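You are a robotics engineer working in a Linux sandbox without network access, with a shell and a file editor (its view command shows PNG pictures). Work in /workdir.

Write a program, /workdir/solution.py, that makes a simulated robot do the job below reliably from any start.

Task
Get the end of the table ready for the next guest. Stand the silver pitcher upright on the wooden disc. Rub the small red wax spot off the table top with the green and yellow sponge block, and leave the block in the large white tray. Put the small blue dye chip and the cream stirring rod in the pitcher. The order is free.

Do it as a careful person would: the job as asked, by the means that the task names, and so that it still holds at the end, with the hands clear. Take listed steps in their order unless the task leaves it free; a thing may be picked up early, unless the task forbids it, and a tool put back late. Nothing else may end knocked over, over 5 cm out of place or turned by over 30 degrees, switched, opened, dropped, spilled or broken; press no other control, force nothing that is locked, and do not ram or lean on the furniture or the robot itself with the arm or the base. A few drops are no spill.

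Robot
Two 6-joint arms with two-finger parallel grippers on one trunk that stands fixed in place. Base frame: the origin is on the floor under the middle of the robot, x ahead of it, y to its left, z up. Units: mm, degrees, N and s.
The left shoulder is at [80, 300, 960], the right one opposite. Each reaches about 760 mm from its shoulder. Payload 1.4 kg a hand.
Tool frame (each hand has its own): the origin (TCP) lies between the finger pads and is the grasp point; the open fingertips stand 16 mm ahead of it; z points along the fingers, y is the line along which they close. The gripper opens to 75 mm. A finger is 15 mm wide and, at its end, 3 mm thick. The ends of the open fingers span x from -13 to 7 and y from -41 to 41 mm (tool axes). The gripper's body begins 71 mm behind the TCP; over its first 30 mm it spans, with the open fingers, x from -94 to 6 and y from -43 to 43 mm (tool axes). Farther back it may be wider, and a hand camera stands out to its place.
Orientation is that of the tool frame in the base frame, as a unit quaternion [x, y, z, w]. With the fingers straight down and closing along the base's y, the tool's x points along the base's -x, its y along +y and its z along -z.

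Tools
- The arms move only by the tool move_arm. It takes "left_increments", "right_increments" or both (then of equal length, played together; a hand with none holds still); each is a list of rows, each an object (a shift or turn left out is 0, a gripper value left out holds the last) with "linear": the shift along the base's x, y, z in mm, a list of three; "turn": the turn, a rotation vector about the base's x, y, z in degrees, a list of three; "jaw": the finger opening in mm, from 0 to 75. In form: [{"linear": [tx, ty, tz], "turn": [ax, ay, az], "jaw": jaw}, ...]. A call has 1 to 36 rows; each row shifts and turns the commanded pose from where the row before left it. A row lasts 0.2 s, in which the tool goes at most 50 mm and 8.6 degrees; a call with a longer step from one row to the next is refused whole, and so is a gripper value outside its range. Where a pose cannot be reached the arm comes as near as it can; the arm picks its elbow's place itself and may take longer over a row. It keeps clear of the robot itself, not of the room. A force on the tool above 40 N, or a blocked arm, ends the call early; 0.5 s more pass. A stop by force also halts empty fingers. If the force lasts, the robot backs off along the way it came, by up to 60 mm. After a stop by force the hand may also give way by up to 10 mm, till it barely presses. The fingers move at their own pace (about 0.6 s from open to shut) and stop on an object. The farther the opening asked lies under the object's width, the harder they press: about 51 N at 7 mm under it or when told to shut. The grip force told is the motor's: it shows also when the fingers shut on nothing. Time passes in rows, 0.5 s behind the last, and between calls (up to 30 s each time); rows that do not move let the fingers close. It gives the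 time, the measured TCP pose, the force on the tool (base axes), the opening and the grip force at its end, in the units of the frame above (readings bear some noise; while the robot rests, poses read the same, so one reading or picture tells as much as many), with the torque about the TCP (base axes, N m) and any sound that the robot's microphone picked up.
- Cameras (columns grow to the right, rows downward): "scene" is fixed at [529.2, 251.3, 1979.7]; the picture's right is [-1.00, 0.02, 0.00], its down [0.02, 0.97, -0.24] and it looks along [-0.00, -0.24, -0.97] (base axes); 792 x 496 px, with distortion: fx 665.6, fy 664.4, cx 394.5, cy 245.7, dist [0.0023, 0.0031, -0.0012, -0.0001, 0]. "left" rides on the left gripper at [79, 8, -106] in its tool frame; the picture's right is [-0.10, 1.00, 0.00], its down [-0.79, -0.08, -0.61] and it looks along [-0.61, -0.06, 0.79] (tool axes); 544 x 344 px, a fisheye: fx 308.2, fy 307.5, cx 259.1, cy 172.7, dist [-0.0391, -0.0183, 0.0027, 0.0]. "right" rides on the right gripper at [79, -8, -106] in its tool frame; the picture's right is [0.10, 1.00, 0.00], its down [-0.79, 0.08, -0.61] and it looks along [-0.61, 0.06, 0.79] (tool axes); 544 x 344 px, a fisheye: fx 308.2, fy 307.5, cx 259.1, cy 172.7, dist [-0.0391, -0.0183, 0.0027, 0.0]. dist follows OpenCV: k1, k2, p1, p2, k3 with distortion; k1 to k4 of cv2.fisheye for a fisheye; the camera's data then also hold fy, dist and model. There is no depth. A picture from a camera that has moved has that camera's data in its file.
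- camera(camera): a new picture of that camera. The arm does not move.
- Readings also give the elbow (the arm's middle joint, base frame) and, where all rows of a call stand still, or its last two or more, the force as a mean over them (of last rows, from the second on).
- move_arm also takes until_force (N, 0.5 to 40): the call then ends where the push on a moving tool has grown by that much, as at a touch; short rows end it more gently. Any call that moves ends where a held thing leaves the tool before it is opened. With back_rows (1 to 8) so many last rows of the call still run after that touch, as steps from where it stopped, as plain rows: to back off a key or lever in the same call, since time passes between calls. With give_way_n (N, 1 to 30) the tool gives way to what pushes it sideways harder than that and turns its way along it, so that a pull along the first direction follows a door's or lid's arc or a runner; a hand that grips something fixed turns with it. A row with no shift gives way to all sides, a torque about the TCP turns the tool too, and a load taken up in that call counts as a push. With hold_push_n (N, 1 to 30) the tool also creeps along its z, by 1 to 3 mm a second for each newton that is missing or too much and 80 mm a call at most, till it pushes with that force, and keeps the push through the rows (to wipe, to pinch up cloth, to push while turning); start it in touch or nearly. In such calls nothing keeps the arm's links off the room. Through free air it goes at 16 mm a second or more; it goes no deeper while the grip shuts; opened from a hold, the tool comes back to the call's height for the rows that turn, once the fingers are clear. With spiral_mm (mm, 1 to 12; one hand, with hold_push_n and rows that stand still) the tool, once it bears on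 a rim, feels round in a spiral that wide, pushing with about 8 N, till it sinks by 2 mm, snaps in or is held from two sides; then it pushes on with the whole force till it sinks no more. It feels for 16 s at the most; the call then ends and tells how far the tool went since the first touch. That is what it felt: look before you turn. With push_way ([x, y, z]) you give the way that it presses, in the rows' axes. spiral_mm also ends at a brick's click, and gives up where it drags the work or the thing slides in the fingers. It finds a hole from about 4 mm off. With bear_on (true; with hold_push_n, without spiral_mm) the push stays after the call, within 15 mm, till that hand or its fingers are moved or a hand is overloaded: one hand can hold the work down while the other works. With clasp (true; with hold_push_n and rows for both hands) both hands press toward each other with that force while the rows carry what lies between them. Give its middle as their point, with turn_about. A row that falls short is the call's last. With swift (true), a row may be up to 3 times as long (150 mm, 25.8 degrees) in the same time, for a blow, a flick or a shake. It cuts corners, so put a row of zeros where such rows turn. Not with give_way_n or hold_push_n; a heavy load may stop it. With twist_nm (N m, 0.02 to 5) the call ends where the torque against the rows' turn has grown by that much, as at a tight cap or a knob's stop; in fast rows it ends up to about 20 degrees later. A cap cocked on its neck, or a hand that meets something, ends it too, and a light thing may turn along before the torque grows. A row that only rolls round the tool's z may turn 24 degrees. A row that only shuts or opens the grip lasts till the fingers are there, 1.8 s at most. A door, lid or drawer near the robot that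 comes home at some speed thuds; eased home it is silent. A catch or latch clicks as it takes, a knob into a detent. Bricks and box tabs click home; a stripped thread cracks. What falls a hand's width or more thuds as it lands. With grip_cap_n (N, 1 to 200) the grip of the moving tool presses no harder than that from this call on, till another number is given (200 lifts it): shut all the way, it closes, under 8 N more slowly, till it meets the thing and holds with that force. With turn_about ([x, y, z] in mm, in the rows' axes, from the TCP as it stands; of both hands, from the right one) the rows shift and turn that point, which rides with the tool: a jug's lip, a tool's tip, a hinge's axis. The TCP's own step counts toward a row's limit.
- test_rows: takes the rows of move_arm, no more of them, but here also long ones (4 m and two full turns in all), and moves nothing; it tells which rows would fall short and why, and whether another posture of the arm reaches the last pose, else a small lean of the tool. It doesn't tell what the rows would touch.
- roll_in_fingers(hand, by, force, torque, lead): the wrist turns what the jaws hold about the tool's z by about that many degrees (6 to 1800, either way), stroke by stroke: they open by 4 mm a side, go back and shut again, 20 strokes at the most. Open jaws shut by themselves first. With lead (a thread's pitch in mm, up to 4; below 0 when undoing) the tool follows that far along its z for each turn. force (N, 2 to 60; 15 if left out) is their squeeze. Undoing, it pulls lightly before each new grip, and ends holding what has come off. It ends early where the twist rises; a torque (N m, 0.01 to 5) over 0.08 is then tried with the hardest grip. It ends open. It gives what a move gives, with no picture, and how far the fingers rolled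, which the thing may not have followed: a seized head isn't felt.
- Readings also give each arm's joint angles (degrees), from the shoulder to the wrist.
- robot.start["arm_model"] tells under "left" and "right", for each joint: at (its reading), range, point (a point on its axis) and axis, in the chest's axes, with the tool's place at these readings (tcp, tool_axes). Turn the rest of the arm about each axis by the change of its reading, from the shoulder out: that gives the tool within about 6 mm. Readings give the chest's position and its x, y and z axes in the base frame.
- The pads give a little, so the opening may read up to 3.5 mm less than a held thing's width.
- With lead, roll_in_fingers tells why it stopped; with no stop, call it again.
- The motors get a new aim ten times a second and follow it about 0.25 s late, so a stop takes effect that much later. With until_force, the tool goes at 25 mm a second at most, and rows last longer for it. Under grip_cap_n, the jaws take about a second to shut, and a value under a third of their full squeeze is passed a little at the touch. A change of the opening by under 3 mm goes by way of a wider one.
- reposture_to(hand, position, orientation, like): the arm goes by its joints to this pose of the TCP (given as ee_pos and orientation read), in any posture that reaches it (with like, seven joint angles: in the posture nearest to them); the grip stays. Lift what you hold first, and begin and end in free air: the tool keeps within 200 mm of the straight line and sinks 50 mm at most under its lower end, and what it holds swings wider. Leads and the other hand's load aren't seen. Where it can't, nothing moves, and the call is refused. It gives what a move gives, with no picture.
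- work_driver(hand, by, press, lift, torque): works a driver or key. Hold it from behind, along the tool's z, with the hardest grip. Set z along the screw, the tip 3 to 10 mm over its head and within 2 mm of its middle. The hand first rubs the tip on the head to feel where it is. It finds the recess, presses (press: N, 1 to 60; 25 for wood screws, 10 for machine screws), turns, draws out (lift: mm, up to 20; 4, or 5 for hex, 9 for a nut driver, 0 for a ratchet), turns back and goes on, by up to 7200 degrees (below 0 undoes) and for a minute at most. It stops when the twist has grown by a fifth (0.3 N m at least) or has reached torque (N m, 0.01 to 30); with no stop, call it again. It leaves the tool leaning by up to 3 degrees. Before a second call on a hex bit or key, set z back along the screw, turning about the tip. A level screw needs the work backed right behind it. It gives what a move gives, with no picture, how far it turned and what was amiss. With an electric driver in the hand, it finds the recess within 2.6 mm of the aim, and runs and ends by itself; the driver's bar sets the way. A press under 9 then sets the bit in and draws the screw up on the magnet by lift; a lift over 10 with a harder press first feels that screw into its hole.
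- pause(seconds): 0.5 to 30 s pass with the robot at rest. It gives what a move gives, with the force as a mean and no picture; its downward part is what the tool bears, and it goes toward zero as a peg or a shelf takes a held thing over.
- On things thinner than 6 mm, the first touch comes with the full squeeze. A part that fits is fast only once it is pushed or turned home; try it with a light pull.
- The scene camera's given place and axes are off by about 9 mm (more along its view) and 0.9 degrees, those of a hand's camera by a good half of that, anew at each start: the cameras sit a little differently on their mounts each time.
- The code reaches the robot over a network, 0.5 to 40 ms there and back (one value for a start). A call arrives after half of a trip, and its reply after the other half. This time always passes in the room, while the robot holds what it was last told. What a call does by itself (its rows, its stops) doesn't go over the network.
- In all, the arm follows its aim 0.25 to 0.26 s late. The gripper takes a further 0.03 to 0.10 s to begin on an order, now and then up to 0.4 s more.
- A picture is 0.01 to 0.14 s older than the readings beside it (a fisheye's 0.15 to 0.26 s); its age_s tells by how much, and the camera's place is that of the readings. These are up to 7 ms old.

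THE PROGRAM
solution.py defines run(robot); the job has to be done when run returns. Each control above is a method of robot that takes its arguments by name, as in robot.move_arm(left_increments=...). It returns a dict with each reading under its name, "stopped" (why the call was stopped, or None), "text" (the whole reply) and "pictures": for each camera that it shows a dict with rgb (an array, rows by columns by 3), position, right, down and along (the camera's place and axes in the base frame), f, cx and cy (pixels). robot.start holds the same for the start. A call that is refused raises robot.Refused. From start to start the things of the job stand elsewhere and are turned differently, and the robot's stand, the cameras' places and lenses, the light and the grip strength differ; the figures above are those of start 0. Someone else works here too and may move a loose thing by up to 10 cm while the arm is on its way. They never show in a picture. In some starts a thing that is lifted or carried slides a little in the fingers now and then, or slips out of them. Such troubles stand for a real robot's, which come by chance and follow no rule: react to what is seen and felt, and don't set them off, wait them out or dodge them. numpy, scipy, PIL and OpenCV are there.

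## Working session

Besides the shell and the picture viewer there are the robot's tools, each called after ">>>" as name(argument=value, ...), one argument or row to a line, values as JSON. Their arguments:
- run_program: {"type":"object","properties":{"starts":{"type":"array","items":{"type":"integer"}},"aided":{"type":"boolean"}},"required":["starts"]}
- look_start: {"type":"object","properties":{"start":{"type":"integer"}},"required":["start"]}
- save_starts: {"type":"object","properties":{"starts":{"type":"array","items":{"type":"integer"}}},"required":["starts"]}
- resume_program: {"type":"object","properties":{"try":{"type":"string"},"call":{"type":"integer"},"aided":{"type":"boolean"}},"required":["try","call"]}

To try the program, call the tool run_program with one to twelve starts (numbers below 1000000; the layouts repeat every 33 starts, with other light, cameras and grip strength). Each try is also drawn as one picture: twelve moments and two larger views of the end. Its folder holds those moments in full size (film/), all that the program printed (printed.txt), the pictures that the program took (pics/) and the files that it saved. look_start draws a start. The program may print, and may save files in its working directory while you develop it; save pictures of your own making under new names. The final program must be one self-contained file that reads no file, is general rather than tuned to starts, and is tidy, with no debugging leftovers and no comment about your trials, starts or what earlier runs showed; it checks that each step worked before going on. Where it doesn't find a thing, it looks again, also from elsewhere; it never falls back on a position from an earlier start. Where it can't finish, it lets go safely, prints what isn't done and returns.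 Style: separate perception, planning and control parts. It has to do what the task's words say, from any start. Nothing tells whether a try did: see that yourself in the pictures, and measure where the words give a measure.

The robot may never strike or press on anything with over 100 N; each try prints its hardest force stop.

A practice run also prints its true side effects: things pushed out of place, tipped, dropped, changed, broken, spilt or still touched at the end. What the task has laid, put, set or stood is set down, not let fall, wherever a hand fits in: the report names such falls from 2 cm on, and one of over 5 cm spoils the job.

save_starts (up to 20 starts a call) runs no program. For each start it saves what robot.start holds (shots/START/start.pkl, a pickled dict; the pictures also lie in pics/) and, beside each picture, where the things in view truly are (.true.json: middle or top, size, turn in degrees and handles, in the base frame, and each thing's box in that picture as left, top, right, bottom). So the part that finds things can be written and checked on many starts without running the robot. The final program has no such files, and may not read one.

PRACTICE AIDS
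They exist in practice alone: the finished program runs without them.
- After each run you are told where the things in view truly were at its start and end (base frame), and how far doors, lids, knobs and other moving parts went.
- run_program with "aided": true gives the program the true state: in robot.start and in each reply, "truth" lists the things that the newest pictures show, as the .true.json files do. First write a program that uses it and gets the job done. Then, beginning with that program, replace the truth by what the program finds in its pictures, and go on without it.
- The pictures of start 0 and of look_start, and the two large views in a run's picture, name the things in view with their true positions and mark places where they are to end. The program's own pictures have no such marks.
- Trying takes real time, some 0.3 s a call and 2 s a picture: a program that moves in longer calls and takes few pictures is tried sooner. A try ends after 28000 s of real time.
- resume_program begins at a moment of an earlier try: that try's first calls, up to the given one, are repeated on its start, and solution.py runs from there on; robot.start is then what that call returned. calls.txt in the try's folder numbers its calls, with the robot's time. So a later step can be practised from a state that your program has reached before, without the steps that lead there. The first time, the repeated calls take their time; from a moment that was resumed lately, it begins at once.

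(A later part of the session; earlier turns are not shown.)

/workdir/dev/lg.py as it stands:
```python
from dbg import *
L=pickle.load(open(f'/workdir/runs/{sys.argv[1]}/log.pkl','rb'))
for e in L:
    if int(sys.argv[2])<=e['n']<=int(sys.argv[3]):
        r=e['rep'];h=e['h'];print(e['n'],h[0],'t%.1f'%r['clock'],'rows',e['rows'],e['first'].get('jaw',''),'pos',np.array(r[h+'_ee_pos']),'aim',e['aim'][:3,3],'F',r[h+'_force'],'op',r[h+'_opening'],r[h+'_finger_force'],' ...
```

```bash
cd /workdir; ls; ls dev | head -80; wc -l parts/*; cat runs/039_start51034/full.txt | cut -c1-260 | head -80
```

```text
dev
parts
parts_v1
parts_v2
parts_v3
parts_v4
parts_v5
parts_v6
parts_v7
parts_v8
pics
runs
shots
solution.py
start0
view
__pycache__
a.py
ana.py
ana2.py
b.py
both.sh
build.py
c1.py
c2.py
c3.py
crop.py
crops.py
d.py
d2.py
dbg.py
drv.py
e1.py
ed.py
errm.py
exp_rows.py
fake.py
final_v8.py
fing.py
fing2.py
fl.sh
fs.py
gaps.py
geo0.py
hp.py
jl.py
kin.py
kin0.py
lg.py
lint.py
lrod.py
map.py
map2.py
map3.py
map4.py
map5.py
mont.py
off.py
oor.py
ortho.py
ov.py
ovs.py
peek.py
prof.py
q.py
r1.py
r2.py
rec.py
resume.py
rode.py
rodp.py
rodst.py
rodv.py
sag.py
sag2.py
sag3.py
sag4.py
selfmap.pkl
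shape.py
sol.py
sol_old.py
st2.py
starts.py
sunk.py
t1.py
t2.py
t_agree.py
t_chip.py
t_disc.py
t_first.py
t_lean.py
t_load.py
t_plan.py
t_slide.py
t_str.py
t_sup.py
   279 parts/p0_base.py
   376 parts/p1_see.py
   253 parts/p2_fit.py
   456 parts/p3_world.py
   218 parts/p4_space.py
   781 parts/p5_plan.py
   184 parts/p6_arms.py
   402 parts/p7_job.py
  2949 total
  1 #1 t170 scene tabl 92/92 tray 77/77 pitc 51/57 disc 37/37 spon 37/37 chip 17/17 rod 45/48 | pit(-0,4,-0) dis(-3,8,-0) tra(-1,8,0) chi(-4,9,-0) rod(-6,7,0) spo(-0,6,0) jar(0,6,0)
STEP #1 t170 chip>DRAG>table 0.0 l/54
  2 #4 t178 left tabl 42/59 chip 34/34 rod 50/59 | pit(-0,4,-0) dis(-4,8,-0) tra(-1,8,0) chi(-4,9,-0) rod(-6,7,0) spo(-0,6,0) jar(1,6,0)
  3 #5 t178 scene tabl 82/82 tray 77/77 pitc 50/57 disc 37/37 spon 37/37 chip 17/17 rod 9/10 | pit(-0,4,-0) dis(-4,8,-0) tra(-1,8,0) chi(-4,9,-0) rod(-6,7,0) spo(-0,6,0) jar(1,6,0)
  4 #7 t180 left tabl 22/23 chip 35/35 rod 2/9 | pit(-0,4,-0) dis(-4,8,-0) tra(-1,8,0) chi(-4,9,-0) rod(-6,7,0) spo(0,6,0) jar(1,6,0)
  5 #8 t180 scene tabl 81/81 tray 77/77 pitc 50/57 disc 37/37 spon 37/37 chip 17/17 rod 17/21 | pit(-0,4,-0) dis(-4,8,-0) tra(-1,8,0) chi(-4,9,-0) rod(-6,7,0) spo(0,6,0) jar(1,6,0)
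     grip err [-1.2  1.2  1. ] 0.3 force [-2.6  1.1  1. ]
  6 #22 t207 scene tabl 92/92 tray 77/77 pitc 51/57 disc 37/37 spon 37/37 chip 0/17 rod 46/48 | pit(-0,4,-0) dis(-4,8,-0) tra(-1,8,0) chi(-113,9,0) rod(-6,7,0) spo(0,6,0) jar(1,6,0)
   after: pit(-0,4,-0) dis(-4,8,-0) tra(-1,8,0) chi(-4,9,-0) rod(-6,7,0) spo(0,6,0) jar(-1,6,-0) inside set() wax 0 
STEP #22 t207 chip>DRAG>table 0.0 l/54
  7 #25 t215 left tabl 40/59 chip 34/34 rod 52/59 | pit(-0,4,-0) dis(-4,7,-0) tra(-1,8,0) chi(-4,9,-0) rod(-6,7,0) spo(0,6,0) jar(-1,6,0)
  8 #26 t215 scene tabl 80/80 tray 77/77 pitc 51/57 disc 37/37 spon 37/37 chip 17/17 rod 7/9 | pit(-0,4,-0) dis(-4,7,-0) tra(-1,8,0) chi(-4,9,-0) rod(-6,7,0) spo(0,6,0) jar(-1,6,0)
  9 #28 t217 left tabl 22/36 chip 35/35 rod 4/12 | pit(-0,4,-0) dis(-3,7,-0) tra(-1,8,0) chi(-4,9,-0) rod(-6,7,0) spo(0,6,0) jar(-1,6,0)
  10 #29 t217 scene tabl 81/81 tray 77/77 pitc 51/57 disc 37/37 spon 37/37 chip 17/17 rod 16/19 | pit(-0,4,-0) dis(-3,7,-0) tra(-1,8,0) chi(-4,9,-0) rod(-6,6,0) spo(0,6,0) jar(-1,6,0)
     grip err [-0.4  2.9  0.9] 0.6 force [-0.7  0.6  1.1]
  11 #45 t247 scene tabl 92/92 tray 77/77 pitc 51/57 disc 37/37 spon 37/37 chip 0/17 rod 47/48 | pit(-0,4,-0) dis(-3,7,-0) tra(-1,8,0) chi(-113,8,0) rod(-6,7,0) spo(0,6,0) jar(-1,6,0)
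   after: pit(-0,4,-0) dis(-3,7,-0) tra(-1,8,0) chi(-4,8,0) rod(-6,7,0) spo(0,6,0) jar(-1,6,-0) inside set() wax 0 
STEP #45 t247 chip>DRAG>table 0.0 l/54
  12 #48 t254 left tabl 42/57 chip 34/34 rod 54/59 | pit(-0,3,-0) dis(-3,7,-0) tra(-1,8,0) chi(-4,8,-0) rod(-6,6,0) spo(0,6,0) jar(-1,6,0)
  13 #49 t254 scene tabl 81/81 tray 77/77 pitc 52/57 disc 37/37 spon 37/37 chip 17/17 rod 8/10 | pit(-0,3,-0) dis(-3,7,-0) tra(-1,8,0) chi(-4,8,-0) rod(-6,6,0) spo(0,6,0) jar(-1,6,0)
  14 #51 t257 left tabl 22/25 chip 35/35 rod 3/10 | pit(-0,4,-0) dis(-4,7,-0) tra(-1,8,0) chi(-4,8,-0) rod(-6,6,0) spo(0,6,0) jar(-1,6,0)
  15 #52 t257 scene tabl 82/82 tray 77/77 pitc 52/57 disc 37/37 spon 37/37 chip 17/17 rod 17/20 | pit(-0,3,-0) dis(-4,7,-0) tra(-1,8,0) chi(-4,8,-0) rod(-6,6,0) spo(0,6,0) jar(-1,6,0)
     grip err [-0.8  1.3  0.5] 0.3 force [-0.9  0.6 -2.9]
  16 #66 t284 scene tabl 92/92 tray 77/77 pitc 51/57 disc 37/37 spon 37/37 chip 0/17 rod 47/48 | pit(-0,4,-0) dis(-4,7,-0) tra(-1,8,0) chi(-114,8,0) rod(-6,6,0) spo(0,6,0) jar(-1,6,0)
   after: pit(-0,4,-0) dis(-4,7,-0) tra(-1,8,0) chi(-4,8,0) rod(-6,6,0) spo(0,6,0) jar(-1,6,-0) inside set() wax 0 
STEP #66 t284 chip>DRAG>table 0.0 l/54
  17 #69 t292 left tabl 38/59 chip 34/34 rod 55/60 | pit(-0,3,-0) dis(-4,7,-0) tra(-1,8,0) chi(-4,8,-0) rod(-6,6,0) spo(0,6,0) jar(-1,6,0)
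  18 #70 t292 scene tabl 80/80 tray 77/77 pitc 52/57 disc 37/37 spon 37/37 chip 17/17 rod 8/8 | pit(-0,3,-0) dis(-4,7,-0) tra(-1,8,0) chi(-4,8,-0) rod(-6,6,0) spo(0,6,0) jar(-1,6,0)
  19 #72 t294 left tabl 23/38 chip 34/34 rod 6/13 | pit(-1,4,-0) dis(-4,7,-0) tra(-1,8,0) chi(-4,8,-0) rod(-7,6,0) spo(0,6,0) jar(-1,6,0)
  20 #73 t294 scene tabl 81/81 tray 77/77 pitc 52/57 disc 37/37 spon 37/37 chip 17/17 rod 16/19 | pit(-1,3,-0) dis(-4,7,-0) tra(-1,8,0) chi(-4,8,-0) rod(-7,6,0) spo(0,6,0) jar(-1,6,0)
     grip err [-0.3  3.7  2.8] 0.3 force [ 4.  -2.3 -0.8]
  21 #87 t321 scene tabl 92/92 tray 77/77 pitc 51/57 disc 37/37 spon 37/37 chip 0/17 rod 44/48 | pit(-1,4,-0) dis(-4,7,-0) tra(-1,8,0) chi(-114,8,0) rod(-7,6,0) spo(0,6,0) jar(-1,6,0)
   after: pit(-1,4,-0) dis(-4,7,-0) tra(-1,8,0) chi(-4,8,0) rod(-7,6,0) spo(0,6,0) jar(-1,6,-0) inside set() wax 0 
STEP #87 t321 rod>pitcher 2.2 l/38
  22 #90 t331 left tabl 22/27 rod 17/24 | pit(-1,4,-0) dis(-4,8,-0) tra(-1,9,0) chi(-4,9,0) rod(-7,7,0) spo(-0,7,0) jar(-1,7,-0)
  23 #91 t331 scene tabl 92/92 tray 77/77 pitc 51/57 disc 37/37 spon 37/37 chip 17/17 rod 46/48 | pit(-1,4,-0) dis(-4,8,-0) tra(-1,9,0) chi(-4,9,0) rod(-7,7,0) spo(-0,7,0) jar(-1,7,0)
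  24 #93 t334 left tabl 35/46 rod 25/36 | pit(-1,4,-0) dis(-4,8,-0) tra(-1,9,0) chi(-4,9,0) rod(-6,7,0) spo(-0,7,0) jar(-1,7,-0)
  25 #94 t334 scene tabl 92/92 tray 77/77 pitc 51/57 disc 37/37 spon 37/37 chip 17/17 rod 42/43 | pit(-1,4,-0) dis(-4,8,-0) tra(-1,9,0) chi(-4,9,0) rod(-6,7,0) spo(-0,7,0) jar(-1,7,0)
     grip err [-1.2 -1.2  1.5] 0.5 force [ 7.6 -0.4 -1. ]
  26 #105 t352 left tabl 32/52 rod 29/33 | pit(-1,4,-0) dis(-4,8,-0) tra(-1,9,0) chi(-4,9,0) rod(-5,6,-2) spo(-0,7,0) jar(-1,7,-0)
     held rod 14.9 29.5 [-0.7 -0.4 -0.6  0.   1.   0.4]
  27 #107 t358 left tabl 2/20 rod 13/33 | pit(-1,4,-0) dis(-4,8,-0) tra(-1,9,0) chi(-4,9,0) rod(-5,5,-1) spo(-0,7,0) jar(-1,7,-0)
     held rod 14.9 29.9 [-0.8 -0.2 -0.4  0.   1.1  0.4]
  28 #108 t358 scene tabl 89/89 tray 77/77 pitc 51/57 disc 37/37 spon 37/37 chip 17/17 rod 20/30 | pit(-1,4,-0) dis(-4,8,-0) tra(-1,9,0) chi(-4,9,0) rod(-3,5,-1) spo(-0,7,0) jar(-1,7,0)
     held rod 14.9 29.9 [ 0.2 -1.  -1.3  0.1  1.4 -0.2]
  29 #110 t362 left tabl 7/9 rod 7/32 | pit(-1,4,-0) dis(-4,8,-0) tra(-1,9,0) chi(-4,8,0) rod(-2,4,-3) spo(-0,7,0) jar(-1,7,0)
     held rod 14.9 29.6 [ 0.1 -1.  -1.2  0.1  1.4 -0.2]
  30 #111 t362 scene tabl 85/85 tray 77/77 pitc 50/56 disc 37/37 spon 37/37 chip 17/17 rod 15/29 | pit(-1,4,-0) dis(-4,7,-0) tra(-1,9,0) chi(-3,8,0) rod(-1,3,-3) spo(-0,7,0) jar(-1,7,0)
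     held rod 14.9 29.6 [-0.5 -1.9 -1.3  0.1  1.6  0.1]
  31 #119 t378 left tabl 21/34 pitc 50/56 chip 22/23 rod 0/7 | pit(-0,4,-0) dis(-3,7,-0) tra(-1,9,0) chi(-3,8,0) rod(3,10,5) spo(-0,7,0) jar(-1,7,-0)
  32 #121 t383 scene tabl 93/93 tray 77/77 pitc 49/55 disc 37/37 spon 37/37 chip 17/17 rod 16/20 | pit(-0,4,-0) dis(-3,7,-1) tra(-1,9,0) chi(-3,8,0) rod(3,10,5) spo(-0,7,0) jar(-1,7,0)
   after: pit(-0,4,-0) dis(-3,7,-1) tra(-1,9,0) chi(-3,8,0) rod(-3,4,-3) spo(-0,7,0) jar(1,7,0) inside {'rod'} wax 0 
STEP #121 t383 pitcher>disc 0.0 r/55H
  33 #124 t389 right tabl 13/29 tray 31/39 pitc 61/71 disc 4/4 spon 27/28 rod 7/13 | pit(-0,4,-0) dis(-3,8,-0) tra(-1,8,0) chi(-3,8,0) rod(-3,5,-3) spo(-0,7,0) jar(1,6,0)
  34 #125 t389 scene tabl 91/91 tray 77/77 pitc 49/54 disc 37/37 spon 37/37 chip 17/17 rod 14/14 | pit(-0,4,-0) dis(-3,8,-0) tra(-1,9,0) chi(-3,8,0) rod(-3,4,-3) spo(0,7,0) jar(1,7,0)
  35 #127 t392 right tabl 13/30 tray 30/43 pitc 69/79 spon 20/20 rod 3/6 | pit(-1,4,-0) dis(-3,8,-0) tra(-1,9,0) chi(-3,8,0) rod(-3,4,-3) spo(-0,7,0) jar(1,6,0)
  36 #128 t392 scene tabl 85/85 tray 77/77 pitc 45/49 disc 37/37 spon 37/37 chip 17/17 rod 14/14 | pit(-0,4,-0) dis(-3,8,-0) tra(-1,9,0) chi(-3,8,0) rod(-3,4,-3) spo(0,7,0) jar(1,7,0)
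     grip err [ 0.9  0.1 -0.3] 0.1 force [-0.9  1.6  1.3]
  37 #137 t406 right tabl 12/25 tray 27/41 pitc 58/71 spon 14/14 | pit(-2,5,-0)tilt 1/1 dis(-3,8,-0) tra(-1,8,0) chi(-3,8,0) rod(-5,5,-3) spo(0,7,0) jar(1,6,0)
     held pitcher 20.0 54.4 [ 0.3 -1.  -0.8  0.5 -0.2  0.9]
  38 #139 t411 right tabl 33/44 tray 19/19 pitc 50/71 disc 7/7 spon 5/5 chip 14/14 | pit(-4,5,6)tilt 9/5 dis(-3,8,-0) tra(-0,9,0) chi(-3,8,0) rod(-7,7,8) spo(0,7,0) jar(2,7,0)
     held pitcher 20.0 53.9 [ 0.6 -0.8 -1.   0.4 -0.4  0.9]
  39 #140 t411 scene tabl 80/80 tray 77/77 pitc 36/40 disc 19/19 spon 37/37 chip 17/17 rod 10/16 | pit(-1,3,6)tilt 8/5 dis(-3,8,-0) tra(-1,9,0) chi(-3,8,0) rod(-5,5,6) spo(0,7,0) jar(1,7,0)
     held pitcher 20.0 53.9 [-0.3 -0.4 -1.7 -0.2 -1.3  1. ]
  40 #142 t416 right tabl 25/25 tray 21/25 pitc 54/71 disc 13/28 chip 36/37 | pit(-2,7,6)tilt 1/4 dis(-4,8,-0) tra(-1,9,0) chi(-3,8,0) rod(-5,10,7) spo(0,7,0) jar(1,7,0)
     held pitcher 20.0 54.2 [ 0.7 -0.9 -2.5  0.4 -1.1  0.8]
  41 #143 t416 scene tabl 70/73 tray 77/77 pitc 30/35 disc 7/7 spon 37/37 chip 17/17 rod 8/15 | pit(-3,5,5)tilt 0/4 dis(-4,8,-0) tra(-1,9,0) chi(-3,8,0) rod(-5,8,6) spo(0,7,0) jar(1,7,0)
     held pitcher 20.0 54.2 [ 0.9  0.1 -3.2 -0.2 -1.5  1.1]
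  42 #153 t433 scene tabl 97/97 tray 77/77 pitc 56/58 disc 5/5 spon 37/37 chip 17/17 rod 15/15 | pit(-3,6,-0) dis(-4,7,-0) tra(-1,8,0) chi(-2,7,0) rod(-4,7,-2) spo(0,6,0) jar(1,6,0)
   after: pit(-3,6,-0) dis(-4,7,-0) tra(-1,8,0) chi(-2,7,0) rod(4,7,2) spo(0,6,0) jar(-1,6,0) inside {'rod'} wax 0 offdisc 4
Not done: the chip is not seen in the pitcher.
```

```bash
cd /workdir; grep -n "fingertip_over\|dragging\|drag_station\|chip_nearer\|drag_chip\|dragged\|OVER_CHIP\|MOST_DRAGS\|drags" parts/*; diff -r parts_v8 parts | head -400
```

```text
parts/p3_world.py:51:        self.rubbings, self.slides, self.drags, self.rubbed_unseen = 0, 0, 0, False
parts/p5_plan.py:66:def fingertip_over(hand, point):
parts/p5_plan.py:151:# goal of each station in turn; or it only drags the thing there under a fingertip.
parts/p5_plan.py:152:Transfer = namedtuple("Transfer", "cost thing hand grip tip stations choices dragged", defaults=[False])
parts/p5_plan.py:155:AT_HOME, OVER_CHIP = 32.0, 6.0
parts/p5_plan.py:371:    def dragging(self):
parts/p5_plan.py:373:        chip, station, best = self.poses["chip"], self.drag_station(), NO_TRANSFER
parts/p5_plan.py:375:            tools = fingertip_over(hand, chip[:3, 3] + (CHIP_HEIGHT + OVER_CHIP) * UP)
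parts/p5_plan.py:378:                           + [shifted(tools, share * shift - OVER_CHIP * UP) for share in (0, 0.33, 0.67, 1)])
parts/p5_plan.py:384:                best = Transfer(costs.min(), "chip", hand, grip, 0, [station], [choice], dragged=True)
parts/p5_plan.py:485:    def drag_station(self):
parts/p5_plan.py:641:MOST_FAILURES, MOST_RUBBINGS, MOST_SLIDES, MOST_DRAGS = 6, 5, 6, 4
parts/p5_plan.py:683:        kinds = [self.sponge_to_tray, self.wipe_only, self.tray_back, self.chip_nearer, self.pitcher_step,
parts/p5_plan.py:719:    def chip_nearer(self):
parts/p5_plan.py:722:                self.world.drags >= MOST_DRAGS or self.pick_cost("chip") < 4.5:
parts/p5_plan.py:724:        step = self.dragging()
parts/p7_job.py:207:        elif step.dragged:
parts/p7_job.py:208:            self.drag_chip(step)
parts/p7_job.py:221:        arm.set_jaws(0 if step.dragged else HOLDS[thing].before)
parts/p7_job.py:330:    def drag_chip(self, step):
parts/p7_job.py:334:        down = shifted(world.tool(hand), -OVER_CHIP * UP)
parts/p7_job.py:335:        world.drags += 1
diff -r parts_v8/p1_see.py parts/p1_see.py
12c12
<     return {"wood": warm, "red": red, "light": light, "dark": -0.3 * light,
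---
>     return {"wood": warm, "red": red, "yellow": warm - red, "light": light, "dark": -0.3 * light,
320c320,324
<     """The rod in the pitcher, where it shows as a warm stripe against the grey inside."""
---
>     """The rod in the pitcher, a yellowish stripe against the grey inside; from afar, a faint one.
> 
>     The view must be steep, or the wall's reflection of the table could be taken for it."""
>     if view.position[2] - pitcher[2, 3] - PITCHER_HEIGHT < flat_distance(view.pose, pitcher):
>         return None
328,329c332,334
<     middle, left, right = (view.sample(view.cues["wood"], view.pixels(axis + side * across)) for side in (0, 1, -1))
<     seen = (np.clip((middle - np.maximum(left, right) - 0.02) / 0.06, 0, 1) * view.shows(axis)
---
>     middle, left, right = (view.sample(view.cues["yellow"], view.pixels(axis + side * across)) for side in (0, 1, -1))
>     faintest = 0.01 if np.linalg.norm(view.position - pitcher[:3, 3]) > 600 else 0.025
>     seen = (np.clip((middle - np.maximum(left, right) - faintest) / 0.02, 0, 1) * view.shows(axis)
333c338
<     return poses[best] if seen[best].sum() * 5 > 25 else None
---
>     return poses[best] if seen[best].sum() * 5 > 34 else None
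diff -r parts_v8/p3_world.py parts/p3_world.py
51c51
<         self.rubbings, self.slides, self.rubbed_unseen = 0, 0, False
---
>         self.rubbings, self.slides, self.drags, self.rubbed_unseen = 0, 0, 0, False
314,315c314,317
<         if thing in ("tray", "rod"):
<             return (find_tray if thing == "tray" else find_rod)(view, self.pose("table"))
---
>         if thing == "rod":
>             return self.find_free_rod(view)
>         if thing == "tray":
>             return find_tray(view, self.pose("table"))
325a328,335
> 
>     def find_free_rod(self, view):
>         """The rod lying on the table, unless it would lie through the pitcher."""
>         found = find_rod(view, self.pose("table"))
>         if found is None or "pitcher" not in self.anchors:
>             return found
>         along = frame(place(found, rod_axis(np.linspace(-ROD_HALF, ROD_HALF, 19))))
>         return None if flat_distance(along, self.pose("pitcher")).min() < PITCHER_RADIUS - 15 else found
diff -r parts_v8/p5_plan.py parts/p5_plan.py
7,11c7,11
< # How each thing is handled: the openings before and after the grip, the squeeze, and the range of openings
< # that show it to be held.
< Hold = namedtuple("Hold", "before after squeeze widths")
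< HOLDS = {"pitcher": Hold(46, 46, 200, (2, 26)), "sponge": Hold(75, 75, 12, (8, 62)), "chip": Hold(50, 29, 30, (8, 33)),
<          "rod": Hold(37, 32, 40, (4, 20)), "tray": Hold(40, 40, 20, (0, 40))}
---
> # How each thing is handled: the openings before and after the grip, the squeeze, the range of openings that
> # show it to be held, and whether it is first touched lightly.
> Hold = namedtuple("Hold", "before after squeeze widths lightly_first", defaults=[False])
> HOLDS = {"pitcher": Hold(46, 46, 200, (2, 26)), "sponge": Hold(75, 75, 12, (8, 62)), "tray": Hold(40, 40, 20, (0, 40)),
>          "chip": Hold(50, 29, 20, (8, 33), True), "rod": Hold(37, 32, 40, (4, 20), True)}
59,61c59,60
<     """Pinches from all sides: best across two of the chip's faces, and at need across its sharp corners."""
<     yaws, faces = np.arange(5, 180, 10), np.degrees(np.arctan2(CHIP_LENGTH, CHIP_WIDTH))
<     leans = either_way(0, 12, 22, 30, 36, 41, 45, 49, 52, 55)
---
>     """Pinches from all sides: best across two of the chip's faces, and at need squarely across its sharp corners."""
>     yaws, leans = np.arange(5, 180, 10), either_way(0, 12, 22, 30, 36, 41, 45, 49, 52, 55)
63,65c62,72
<     from_corner = np.minimum(yaws, 180 - yaws)[:, None]
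<     costs = (lean_of(frames) / 50) ** 2 + 0.5 * ((from_corner - faces) / 35) ** 2 + 1.0 * (from_corner < 30)
<     return frames.reshape(-1, 4, 4), costs.ravel()
---
>     unsteady = np.interp(np.minimum(yaws, 180 - yaws), (5, 15, 25, 35, 55, 65, 75), (1.3, 1.9, 1.6, 0.2, 0, 0.05, 0.3))
>     return frames.reshape(-1, 4, 4), ((lean_of(frames) / 50) ** 2 + unsteady[:, None]).ravel()
> 
> 
> def fingertip_over(hand, point):
>     """Tool frames that hold the shut fingers' lowest edge over a point; the hand reaches farthest on its side."""
>     lean, roll, swing = box((0, 20, 35, 45, 52, 58, 64), either_way(0, 45, 75, 90), range(-30, 31, 15)).T
>     axes = aimed_tool(hand, point, lean, roll, swing)[:, :3, :3]
>     end = place(frame(axes=axes), box((FINGER_BACK[0], FINGER_FRONT), either_way(FINGER_THICKNESS[0]), [FINGERTIP]))
>     lowest = end[..., 2:] < end[..., 2:].min(1, keepdims=True) + 1
>     return frame(point - (end * lowest).sum(1) / lowest.sum(1), axes)
144,145c151,152
< # goal of each station in turn.
< Transfer = namedtuple("Transfer", "cost thing hand grip tip stations choices")
---
> # goal of each station in turn; or it only drags the thing there under a fingertip.
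> Transfer = namedtuple("Transfer", "cost thing hand grip tip stations choices dragged", defaults=[False])
148c155
< AT_HOME = 32.0
---
> AT_HOME, OVER_CHIP = 32.0, 6.0
363a371,386
>     def dragging(self):
>         """The best way to drag the chip under a fingertip to a place where it is easier to take."""
>         chip, station, best = self.poses["chip"], self.drag_station(), NO_TRANSFER
>         for hand, choice in itertools.product(SIDE, np.argsort(station.costs)[:8]):
>             tools = fingertip_over(hand, chip[:3, 3] + (CHIP_HEIGHT + OVER_CHIP) * UP)
>             shift = (self.poses["table"] @ station.goals[choice] - chip)[:3, 3]
>             way = np.array([tools, tools @ BACKED_OFF, shifted(tools, shift + 20 * UP)]
>                            + [shifted(tools, share * shift - OVER_CHIP * UP) for share in (0, 0.33, 0.67, 1)])
>             costs = station.costs[choice] + (lean_of(tools) / 90) ** 2 + self.reach_cost(hand, *way) / 2
>             kept = costs < best.cost
>             costs[kept] += self.room_cost(hand, 0, way[:, kept], ["chip"]) / 2
>             if costs.min() < best.cost:
>                 grip = inverse(chip) @ tools[np.argmin(costs)]
>                 best = Transfer(costs.min(), "chip", hand, grip, 0, [station], [choice], dragged=True)
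>         return best
> 
461a485,496
>     def drag_station(self):
>         """Free places within easy reach, to which the chip has a clear way over the table."""
>         chip, table = self.poses["chip"], self.poses["table"]
>         angle, length = box(range(0, 360, 20), (50, 80, 110)).T
>         shifts = np.linspace(0, 1, 6)[:, None, None] * length[:, None] * turn(2, angle)[..., 0]
>         ways = frame(chip[:3, 3] + shifts, chip[:3, :3])
>         room = self.room_around("chip", ways)
>         far = np.min([flat_distance(ways[-1], frame(arm_base(hand))) for hand in SIDE], 0)
>         costs = strain(room[-1], 12, FAR) + (np.maximum(far - 610, 0) / 50) ** 2 + length / 300
>         clear = (room.min(0) > np.minimum(room[0] - 1, 6)) & over_table(table, ways[-1, :, :3, 3], 45)
>         return from_above("table", inverse(table) @ ways[-1], 0, np.where(clear, costs, np.inf))
> 
606c641
< MOST_FAILURES, MOST_RUBBINGS, MOST_SLIDES = 6, 5, 6
---
> MOST_FAILURES, MOST_RUBBINGS, MOST_SLIDES, MOST_DRAGS = 6, 5, 6, 4
648,649c683,684
<         kinds = [self.sponge_to_tray, self.wipe_only, self.tray_back, self.pitcher_step, self.tray_nearer,
<                  self.make_room]
---
>         kinds = [self.sponge_to_tray, self.wipe_only, self.tray_back, self.chip_nearer, self.pitcher_step,
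>                  self.tray_nearer, self.make_room]
651c686
<         for limit, count in ((2.2, 5), (3.2, 5), (5.5, 5), (np.inf, 6)):
---
>         for limit, count in ((2.2, 6), (3.2, 6), (5.5, 6), (np.inf, 7)):
682a718,726
> 
>     def chip_nearer(self):
>         """Drags the chip from a place where it is hard to take; where that helps, it counts as easy."""
>         if not self.may_take("chip") or self.is_in_pitcher("chip") or self.is_in_tray("chip") or \
>                 self.world.drags >= MOST_DRAGS or self.pick_cost("chip") < 4.5:
>             return NO_TRANSFER
>         step = self.dragging()
>         helps = step.hand and max(step.cost, self.after(step).pick_cost("chip")) < self.pick_cost("chip") - 1
>         return step._replace(cost=0) if helps else NO_TRANSFER
diff -r parts_v8/p6_arms.py parts/p6_arms.py
13a14
> LIGHT_SQUEEZE = 5
175a177,184
> 
>     def shut(self, hold):
>         """Shuts the fingers on a thing; they first come to rest lightly on one that a quick pinch would flick away."""
>         for _ in range(3 if hold.lightly_first else 0):
>             before = self.world.opening(self.hand)
>             if before - self.set_jaws(0, LIGHT_SQUEEZE) < 0.5:
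>                 break
>         return self.set_jaws(0, hold.squeeze)
diff -r parts_v8/p7_job.py parts/p7_job.py
207,211c207,213
<             return
<         self.pick_up(step)
<         if len(step.stations) > 1:
<             self.wipe(step.hand)
<         self.put_down(step.hand, step.stations[-1])
---
>         elif step.dragged:
>             self.drag_chip(step)
>         else:
>             self.pick_up(step)
>             if len(step.stations) > 1:
>                 self.wipe(step.hand)
>             self.put_down(step.hand, step.stations[-1])
214c216
<         """Brings the open fingers around a thing, looking twice on the way."""
---
>         """Brings the fingers around a thing, or their tip over it, looking twice on the way."""
219c221
<         arm.set_jaws(HOLDS[thing].before)
---
>         arm.set_jaws(0 if step.dragged else HOLDS[thing].before)
230c232
<         width = arm.set_jaws(0, hold.squeeze)
---
>         width = arm.shut(hold)
234c236
<             width = arm.set_jaws(0, hold.squeeze)
---
>             width = arm.shut(hold)
326a329,342
> 
>     def drag_chip(self, step):
>         """Presses a fingertip lightly on the chip and draws it over the table."""
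>         world, hand, arm = self.world, step.hand, self.arms[step.hand]
>         goal = world.pose("table") @ step.stations[0].goals[step.choices[0]]
>         down = shifted(world.tool(hand), -OVER_CHIP * UP)
>         world.drags += 1
>         arm.move(down, GENTLE, learn=0)
>         arm.exert(-3 * UP)
>         arm.move(down, GENTLE, learn=0)
>         arm.move(shifted(down, (goal - world.pose("chip"))[:3, 3]), GENTLE, learn=0)
>         world.put("chip", goal, resting(20, 30))
>         arm.relax()
>         arm.move(shifted(world.tool(hand), 25 * UP), GENTLE)
```

```bash
cd /workdir/dev; python3 lg.py 039_start51034 8 22 | cut -c1-330; cat ../parts/p6_arms.py
```

```text
9 l t182.6 rows 7  pos [687.3  24.  961.7] aim [670.6  23.7 970.6] F [-8.3, 3.4, -1.5] op 0.0 40.2 lean 56.3 
10 l t183.9 rows 4  pos [686.7  26.1 953.2] aim [688.4  25.5 956. ] F [2.3, -1.5, 0.6] op 0.0 40.4 lean 55.9 
11 l t185.3 rows 4  pos [686.1  24.5 957.5] aim [686.8  27.1 954.9] F [-2.5, 2.5, -1.4] op 0.0 40.4 lean 56.0 
12 l t187.0 rows 6  pos [703.8  21.8 950.9] aim [686.6  23.4 970.1] F [-9.3, 4.2, -0.8] op 0.0 40.3 lean 56.8 
13 l t188.3 rows 4  pos [705.3  23.8 949.3] aim [704.5  23.1 945.4] F [-0.3, 0.6, 1.1] op 0.0 40.2 lean 56.7 
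14 l t189.7 rows 4  pos [704.1  25.  942.7] aim [705.3  25.5 942.4] F [-2.6, 1.1, 1.0] op 0.0 39.9 lean 55.8 
15 l t191.0 rows 4  pos [707.6  24.8 940.7] aim [702.8  27.6 932.5] F [6.3, -2.5, 2.2] op 0.0 40.2 lean 56.8 
16 l t192.7 rows 6  pos [707.8  24.1 939. ] aim [704.5  27.3 928.3] F [-1.4, 0.8, 2.4] op 0.0 40.4 lean 57.0 
17 l t194.1 rows 4  pos [707.   23.9 939. ] aim [695.5  29.4 904.2] F [-0.5, 0.5, 2.5] op 0.0 40.8 lean 56.9 
18 l t198.4 rows 19  pos [596.4  29.4 925.7] aim [691.4  32.3 903.1] F [5.9, -1.1, 0.3] op 0.0 40.2 lean 55.3 
19 l t200.1 rows 6  pos [597.4  30.9 926.2] aim [581.8  30.3 910.2] F [-1.9, 0.5, -0.5] op 0.0 39.7 lean 55.5 
20 l t202.1 rows 7  pos [597.5  31.7 946.2] aim [596.3  29.6 926.2] F [0.5, -0.4, -2.9] op 0.0 39.6 lean 55.0 
21 l t206.9 rows 21  pos [ 300.9  450.1 1098.2] aim [598.4  31.6 959.6] F [-0.7, -1.7, -2.6] op 0.0 39.6 lean 25.0 


# ======================================================================================
# Control: moving an arm
# ======================================================================================

class Trouble(Exception):
    """A step did not go as planned."""


# The longest row, in mm and degrees, at each pace.
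LONGEST, QUICK, STEADY, GENTLE = (45.0, 8.0), (32.0, 7.0), (16.0, 4.0), (7.0, 2.0)
MOST_ROWS = 36
LIGHT_SQUEEZE = 5

# The joints' stiffness in N m a degree, and how many degrees friction lets them trail.
STIFFNESS = np.radians([80, 80, 80, 10, 10, 10])
STICTION = np.array([0.16, 0.58, 0.5, 0.38, 0.33, 0.27])


def steps_between(start, end, pace):
    """The poses after each row of a straight move."""
    shift, angle = gap_between(start, end)
    return between(start, end, np.linspace(0, 1, int(max(shift / pace[0], angle / pace[1])) + 2))[1:]


class Arm:
    """One arm.  Its joints are soft, so they are aimed beyond where they should be by what friction and
    the load take, and by a bounded trim that is learnt from where they come to rest."""

    def __init__(self, robot, world, hand):
        self.robot, self.world, self.hand = robot, world, hand
        self.aim, self.wanted = world.told[hand], world.joints[hand]
        self.lead, self.trim, self.load_trim = np.zeros(6), np.zeros(6), None
        self.force, self.lever = np.zeros(3), np.zeros(3)
        self.aim_is_sure = True

    def send(self, aims, jaw=None, **options):
        """Aims the tool at some poses in turn, then sets the fingers if an opening is given, and lets all settle."""
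        poses = [self.aim]
        for aim in aims:
            poses += list(steps_between(poses[-1], aim, LONGEST))
        rows = [{"linear": (b - a)[:3, 3].tolist(), "turn": to_rotvec(b[:3, :3] @ a[:3, :3].T).tolist()}
                for a, b in zip(poses, poses[1:])]
        rows += [{}, {}] if jaw is None else [{"jaw": min(float(jaw), FULL_OPENING)}, {}, {}]
        try:
            for first in range(0, len(rows), MOST_ROWS):
                self.play(rows[first:first + MOST_ROWS], poses[min(first + MOST_ROWS, len(poses) - 1)], options)
                if jaw is None and self.has_lost_its_load():
                    raise Trouble(f"the {self.world.held(self.hand)} has slipped out of the fingers")
        except Trouble:
            self.wanted, self.lead = self.world.joints[self.hand], np.zeros(6)
            raise

    def play(self, rows, aim, options):
        """One call of the robot, whose rows end at an aim; if it ends early, the aim stays somewhere near the tool.

        An arm that only trails under its load, and presses on nothing, is not taken to be blocked."""
        try:
            reply = self.robot.move_arm(**{self.hand + "_increments": rows}, **options)
        except self.robot.Refused as refusal:
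            raise Trouble(f"a move was refused: {refusal}")
        self.world.read(reply)
        holding_still = self.aim_for(self.world.joints[self.hand])
        if reply["stopped"]:
            self.aim, self.aim_is_sure = self.world.told[self.hand], False
            trails = gap_between(aim, holding_still)[0] < 25 and np.linalg.norm(self.world.force(self.hand)) < 8
            if not (trails and "blocked" in reply["stopped"]):
                raise Trouble(f"the {self.hand} arm was stopped: {reply['stopped']}")
        elif "out of reach" in reply["text"]:
            self.aim, self.aim_is_sure = holding_still, False
            raise Trouble(f"the {self.hand} arm cannot go that way")
        else:
            self.aim = aim

    def has_lost_its_load(self):
        load = self.world.held(self.hand)
        return load is not None and self.world.opening(self.hand) < HOLDS[load].widths[0]

    def aim_for(self, joints):
        """The pose that the tool must be told for the joints to stand at some readings."""
        tool, points, axes = arm_chain(self.hand, joints)
        torque = (np.cross(place(tool, self.lever[None]) - points, self.force / 1000) * axes).sum(-1)
        aimed = joints + self.lead + self.trim + torque / STIFFNESS + (0 if self.load_trim is None else self.load_trim)
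        lowest = np.maximum(JOINT_LOW, [-180, -180, STRAIGHT_ELBOW + 6, -180, -180, -180])
        return tool_pose(self.hand, np.clip(aimed, lowest, JOINT_HIGH))

    def paced(self, postures, pace):
        """A posture for each row of a move through some postures, easing in and out."""
        corners = np.vstack([self.wanted, postures])
        if np.isnan(corners).any():
            raise Trouble(f"a pose is out of the {self.hand} arm's reach")
        dense = np.vstack([corners[:1]] + [np.linspace(a, b, int(np.abs(b - a).max() * 3) + 2)[1:]
                                           for a, b in zip(corners, corners[1:])])
        poses = tool_pose(self.hand, dense)
        shift, angle = gap_between(poses[:-1], poses[1:])
        spent = np.append(0, np.cumsum(np.maximum(shift / pace[0], angle / pace[1]) + 1e-9))
        count = int(spent[-1] + 1.8)
        steps = np.minimum(np.minimum(np.arange(1, count + 1), np.arange(count, 0, -1)) / 2, 1)
        return np.stack([np.interp(np.cumsum(steps) * spent[-1] / steps.sum(), spent, column) for column in dense.T], 1)

    def follow(self, postures, pace, learn=0.4):
        """Moves through postures and comes to rest; a share of the error that is left goes into the trim.

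        A new load is first taken up on the spot."""
        aims, paced = [], self.paced(postures, pace)
        if gap_between(self.aim, self.aim_for(self.wanted))[0] > 28:
            self.send(self.easing_off())
        for joints in paced:
            self.lead = np.clip(self.lead + 4 * (joints - self.wanted), -STICTION, STICTION)
            self.wanted = joints
            aims.append(self.aim_for(joints))
        self.send(aims)
        error = learn * (self.wanted - self.world.joints[self.hand])
        if self.load_trim is None:
            self.trim = np.clip(self.trim + error, -2, 2)
        else:
            self.load_trim = np.clip(self.load_trim + error, -4, 4)
        self.wanted = self.world.joints[self.hand]

    def line_to(self, target):
        """The postures on a straight move of the tool."""
        tool = self.world.tool(self.hand)
        joints = self.world.joints_to(self.hand, np.vstack([tool[None], steps_between(tool, target, (10, 2.5))]))
        return joints[1:] + np.nan_to_num(self.world.joints[self.hand] - joints[0])

    def move(self, target, pace=STEADY, within=None, learn=0.4):
        """Moves the tool in a straight line, and then corrects its place till it is within so many mm."""
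        self.follow(self.line_to(target), pace, learn)
        for _ in range(3 if within else 0):
            shift, angle = gap_between(self.world.tool(self.hand), target)
            if shift < within and angle < 1.2:
                break
            self.follow(self.line_to(target), GENTLE, learn=0.6)

    def arrive(self, target, within):
        """Moves the tool gently to a place that it must not miss."""
        self.move(target, GENTLE, within)
        if gap_between(self.world.tool(self.hand), target)[0] > within + 8:
            raise Trouble(f"the {self.hand} hand does not get to its place")

    def travel(self, goal, short=0.0):
        """Goes by a free way to a posture, or stops so many mm short of it.

        Where it comes to rest in free air tells anew what it is aimed at."""
        world, hand = self.world, self.hand
        space = Space(world, hand, without=world.riding_with(hand))
        route = None if np.isnan(goal).any() else space.route(self.wanted, goal)
        if route is None:
            raise Trouble(f"the {hand} arm has no free way")
        beyond = np.flatnonzero(gap_between(tool_pose(hand, route), tool_pose(hand, goal))[0] >= short)
        if len(beyond):
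            pace = QUICK if world.held(hand) is None else STEADY
            self.follow(route[:beyond[-1] + 1], pace, learn=0.4 * self.aim_is_sure)
            if not self.aim_is_sure:
                self.aim, self.aim_is_sure = self.aim_for(self.wanted), self.load_trim is None

    def exert(self, force, lever=(0, 0, 0)):
        """From now on the tool pushes with a force, which acts at a point of its frame."""
        self.force, self.lever, self.load_trim = np.array(force, float), np.array(lever, float), np.zeros(6)

    def easing_off(self):
        """Aims that take away what was aimed beyond the joints' friction, so that they do not creep on."""
        self.lead = np.zeros(6)
        return steps_between(self.aim, self.aim_for(self.wanted), GENTLE)

    def relax(self):
        """Eases off till the tool pushes on nothing."""
        self.force, self.load_trim = np.zeros(3), None
        self.send(self.easing_off())
        self.wanted = self.world.joints[self.hand]

    def set_jaws(self, opening, squeeze=200):
        """Opens or shuts the fingers, and tells the opening that they came to."""
        self.send(self.easing_off(), opening, grip_cap_n=squeeze)
        return self.world.opening(self.hand)

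    def shut(self, hold):
        """Shuts the fingers on a thing; they first come to rest lightly on one that a quick pinch would flick away."""
        for _ in range(3 if hold.lightly_first else 0):
            before = self.world.opening(self.hand)
            if before - self.set_jaws(0, LIGHT_SQUEEZE) < 0.5:
                break
        return self.set_jaws(0, hold.squeeze)
```

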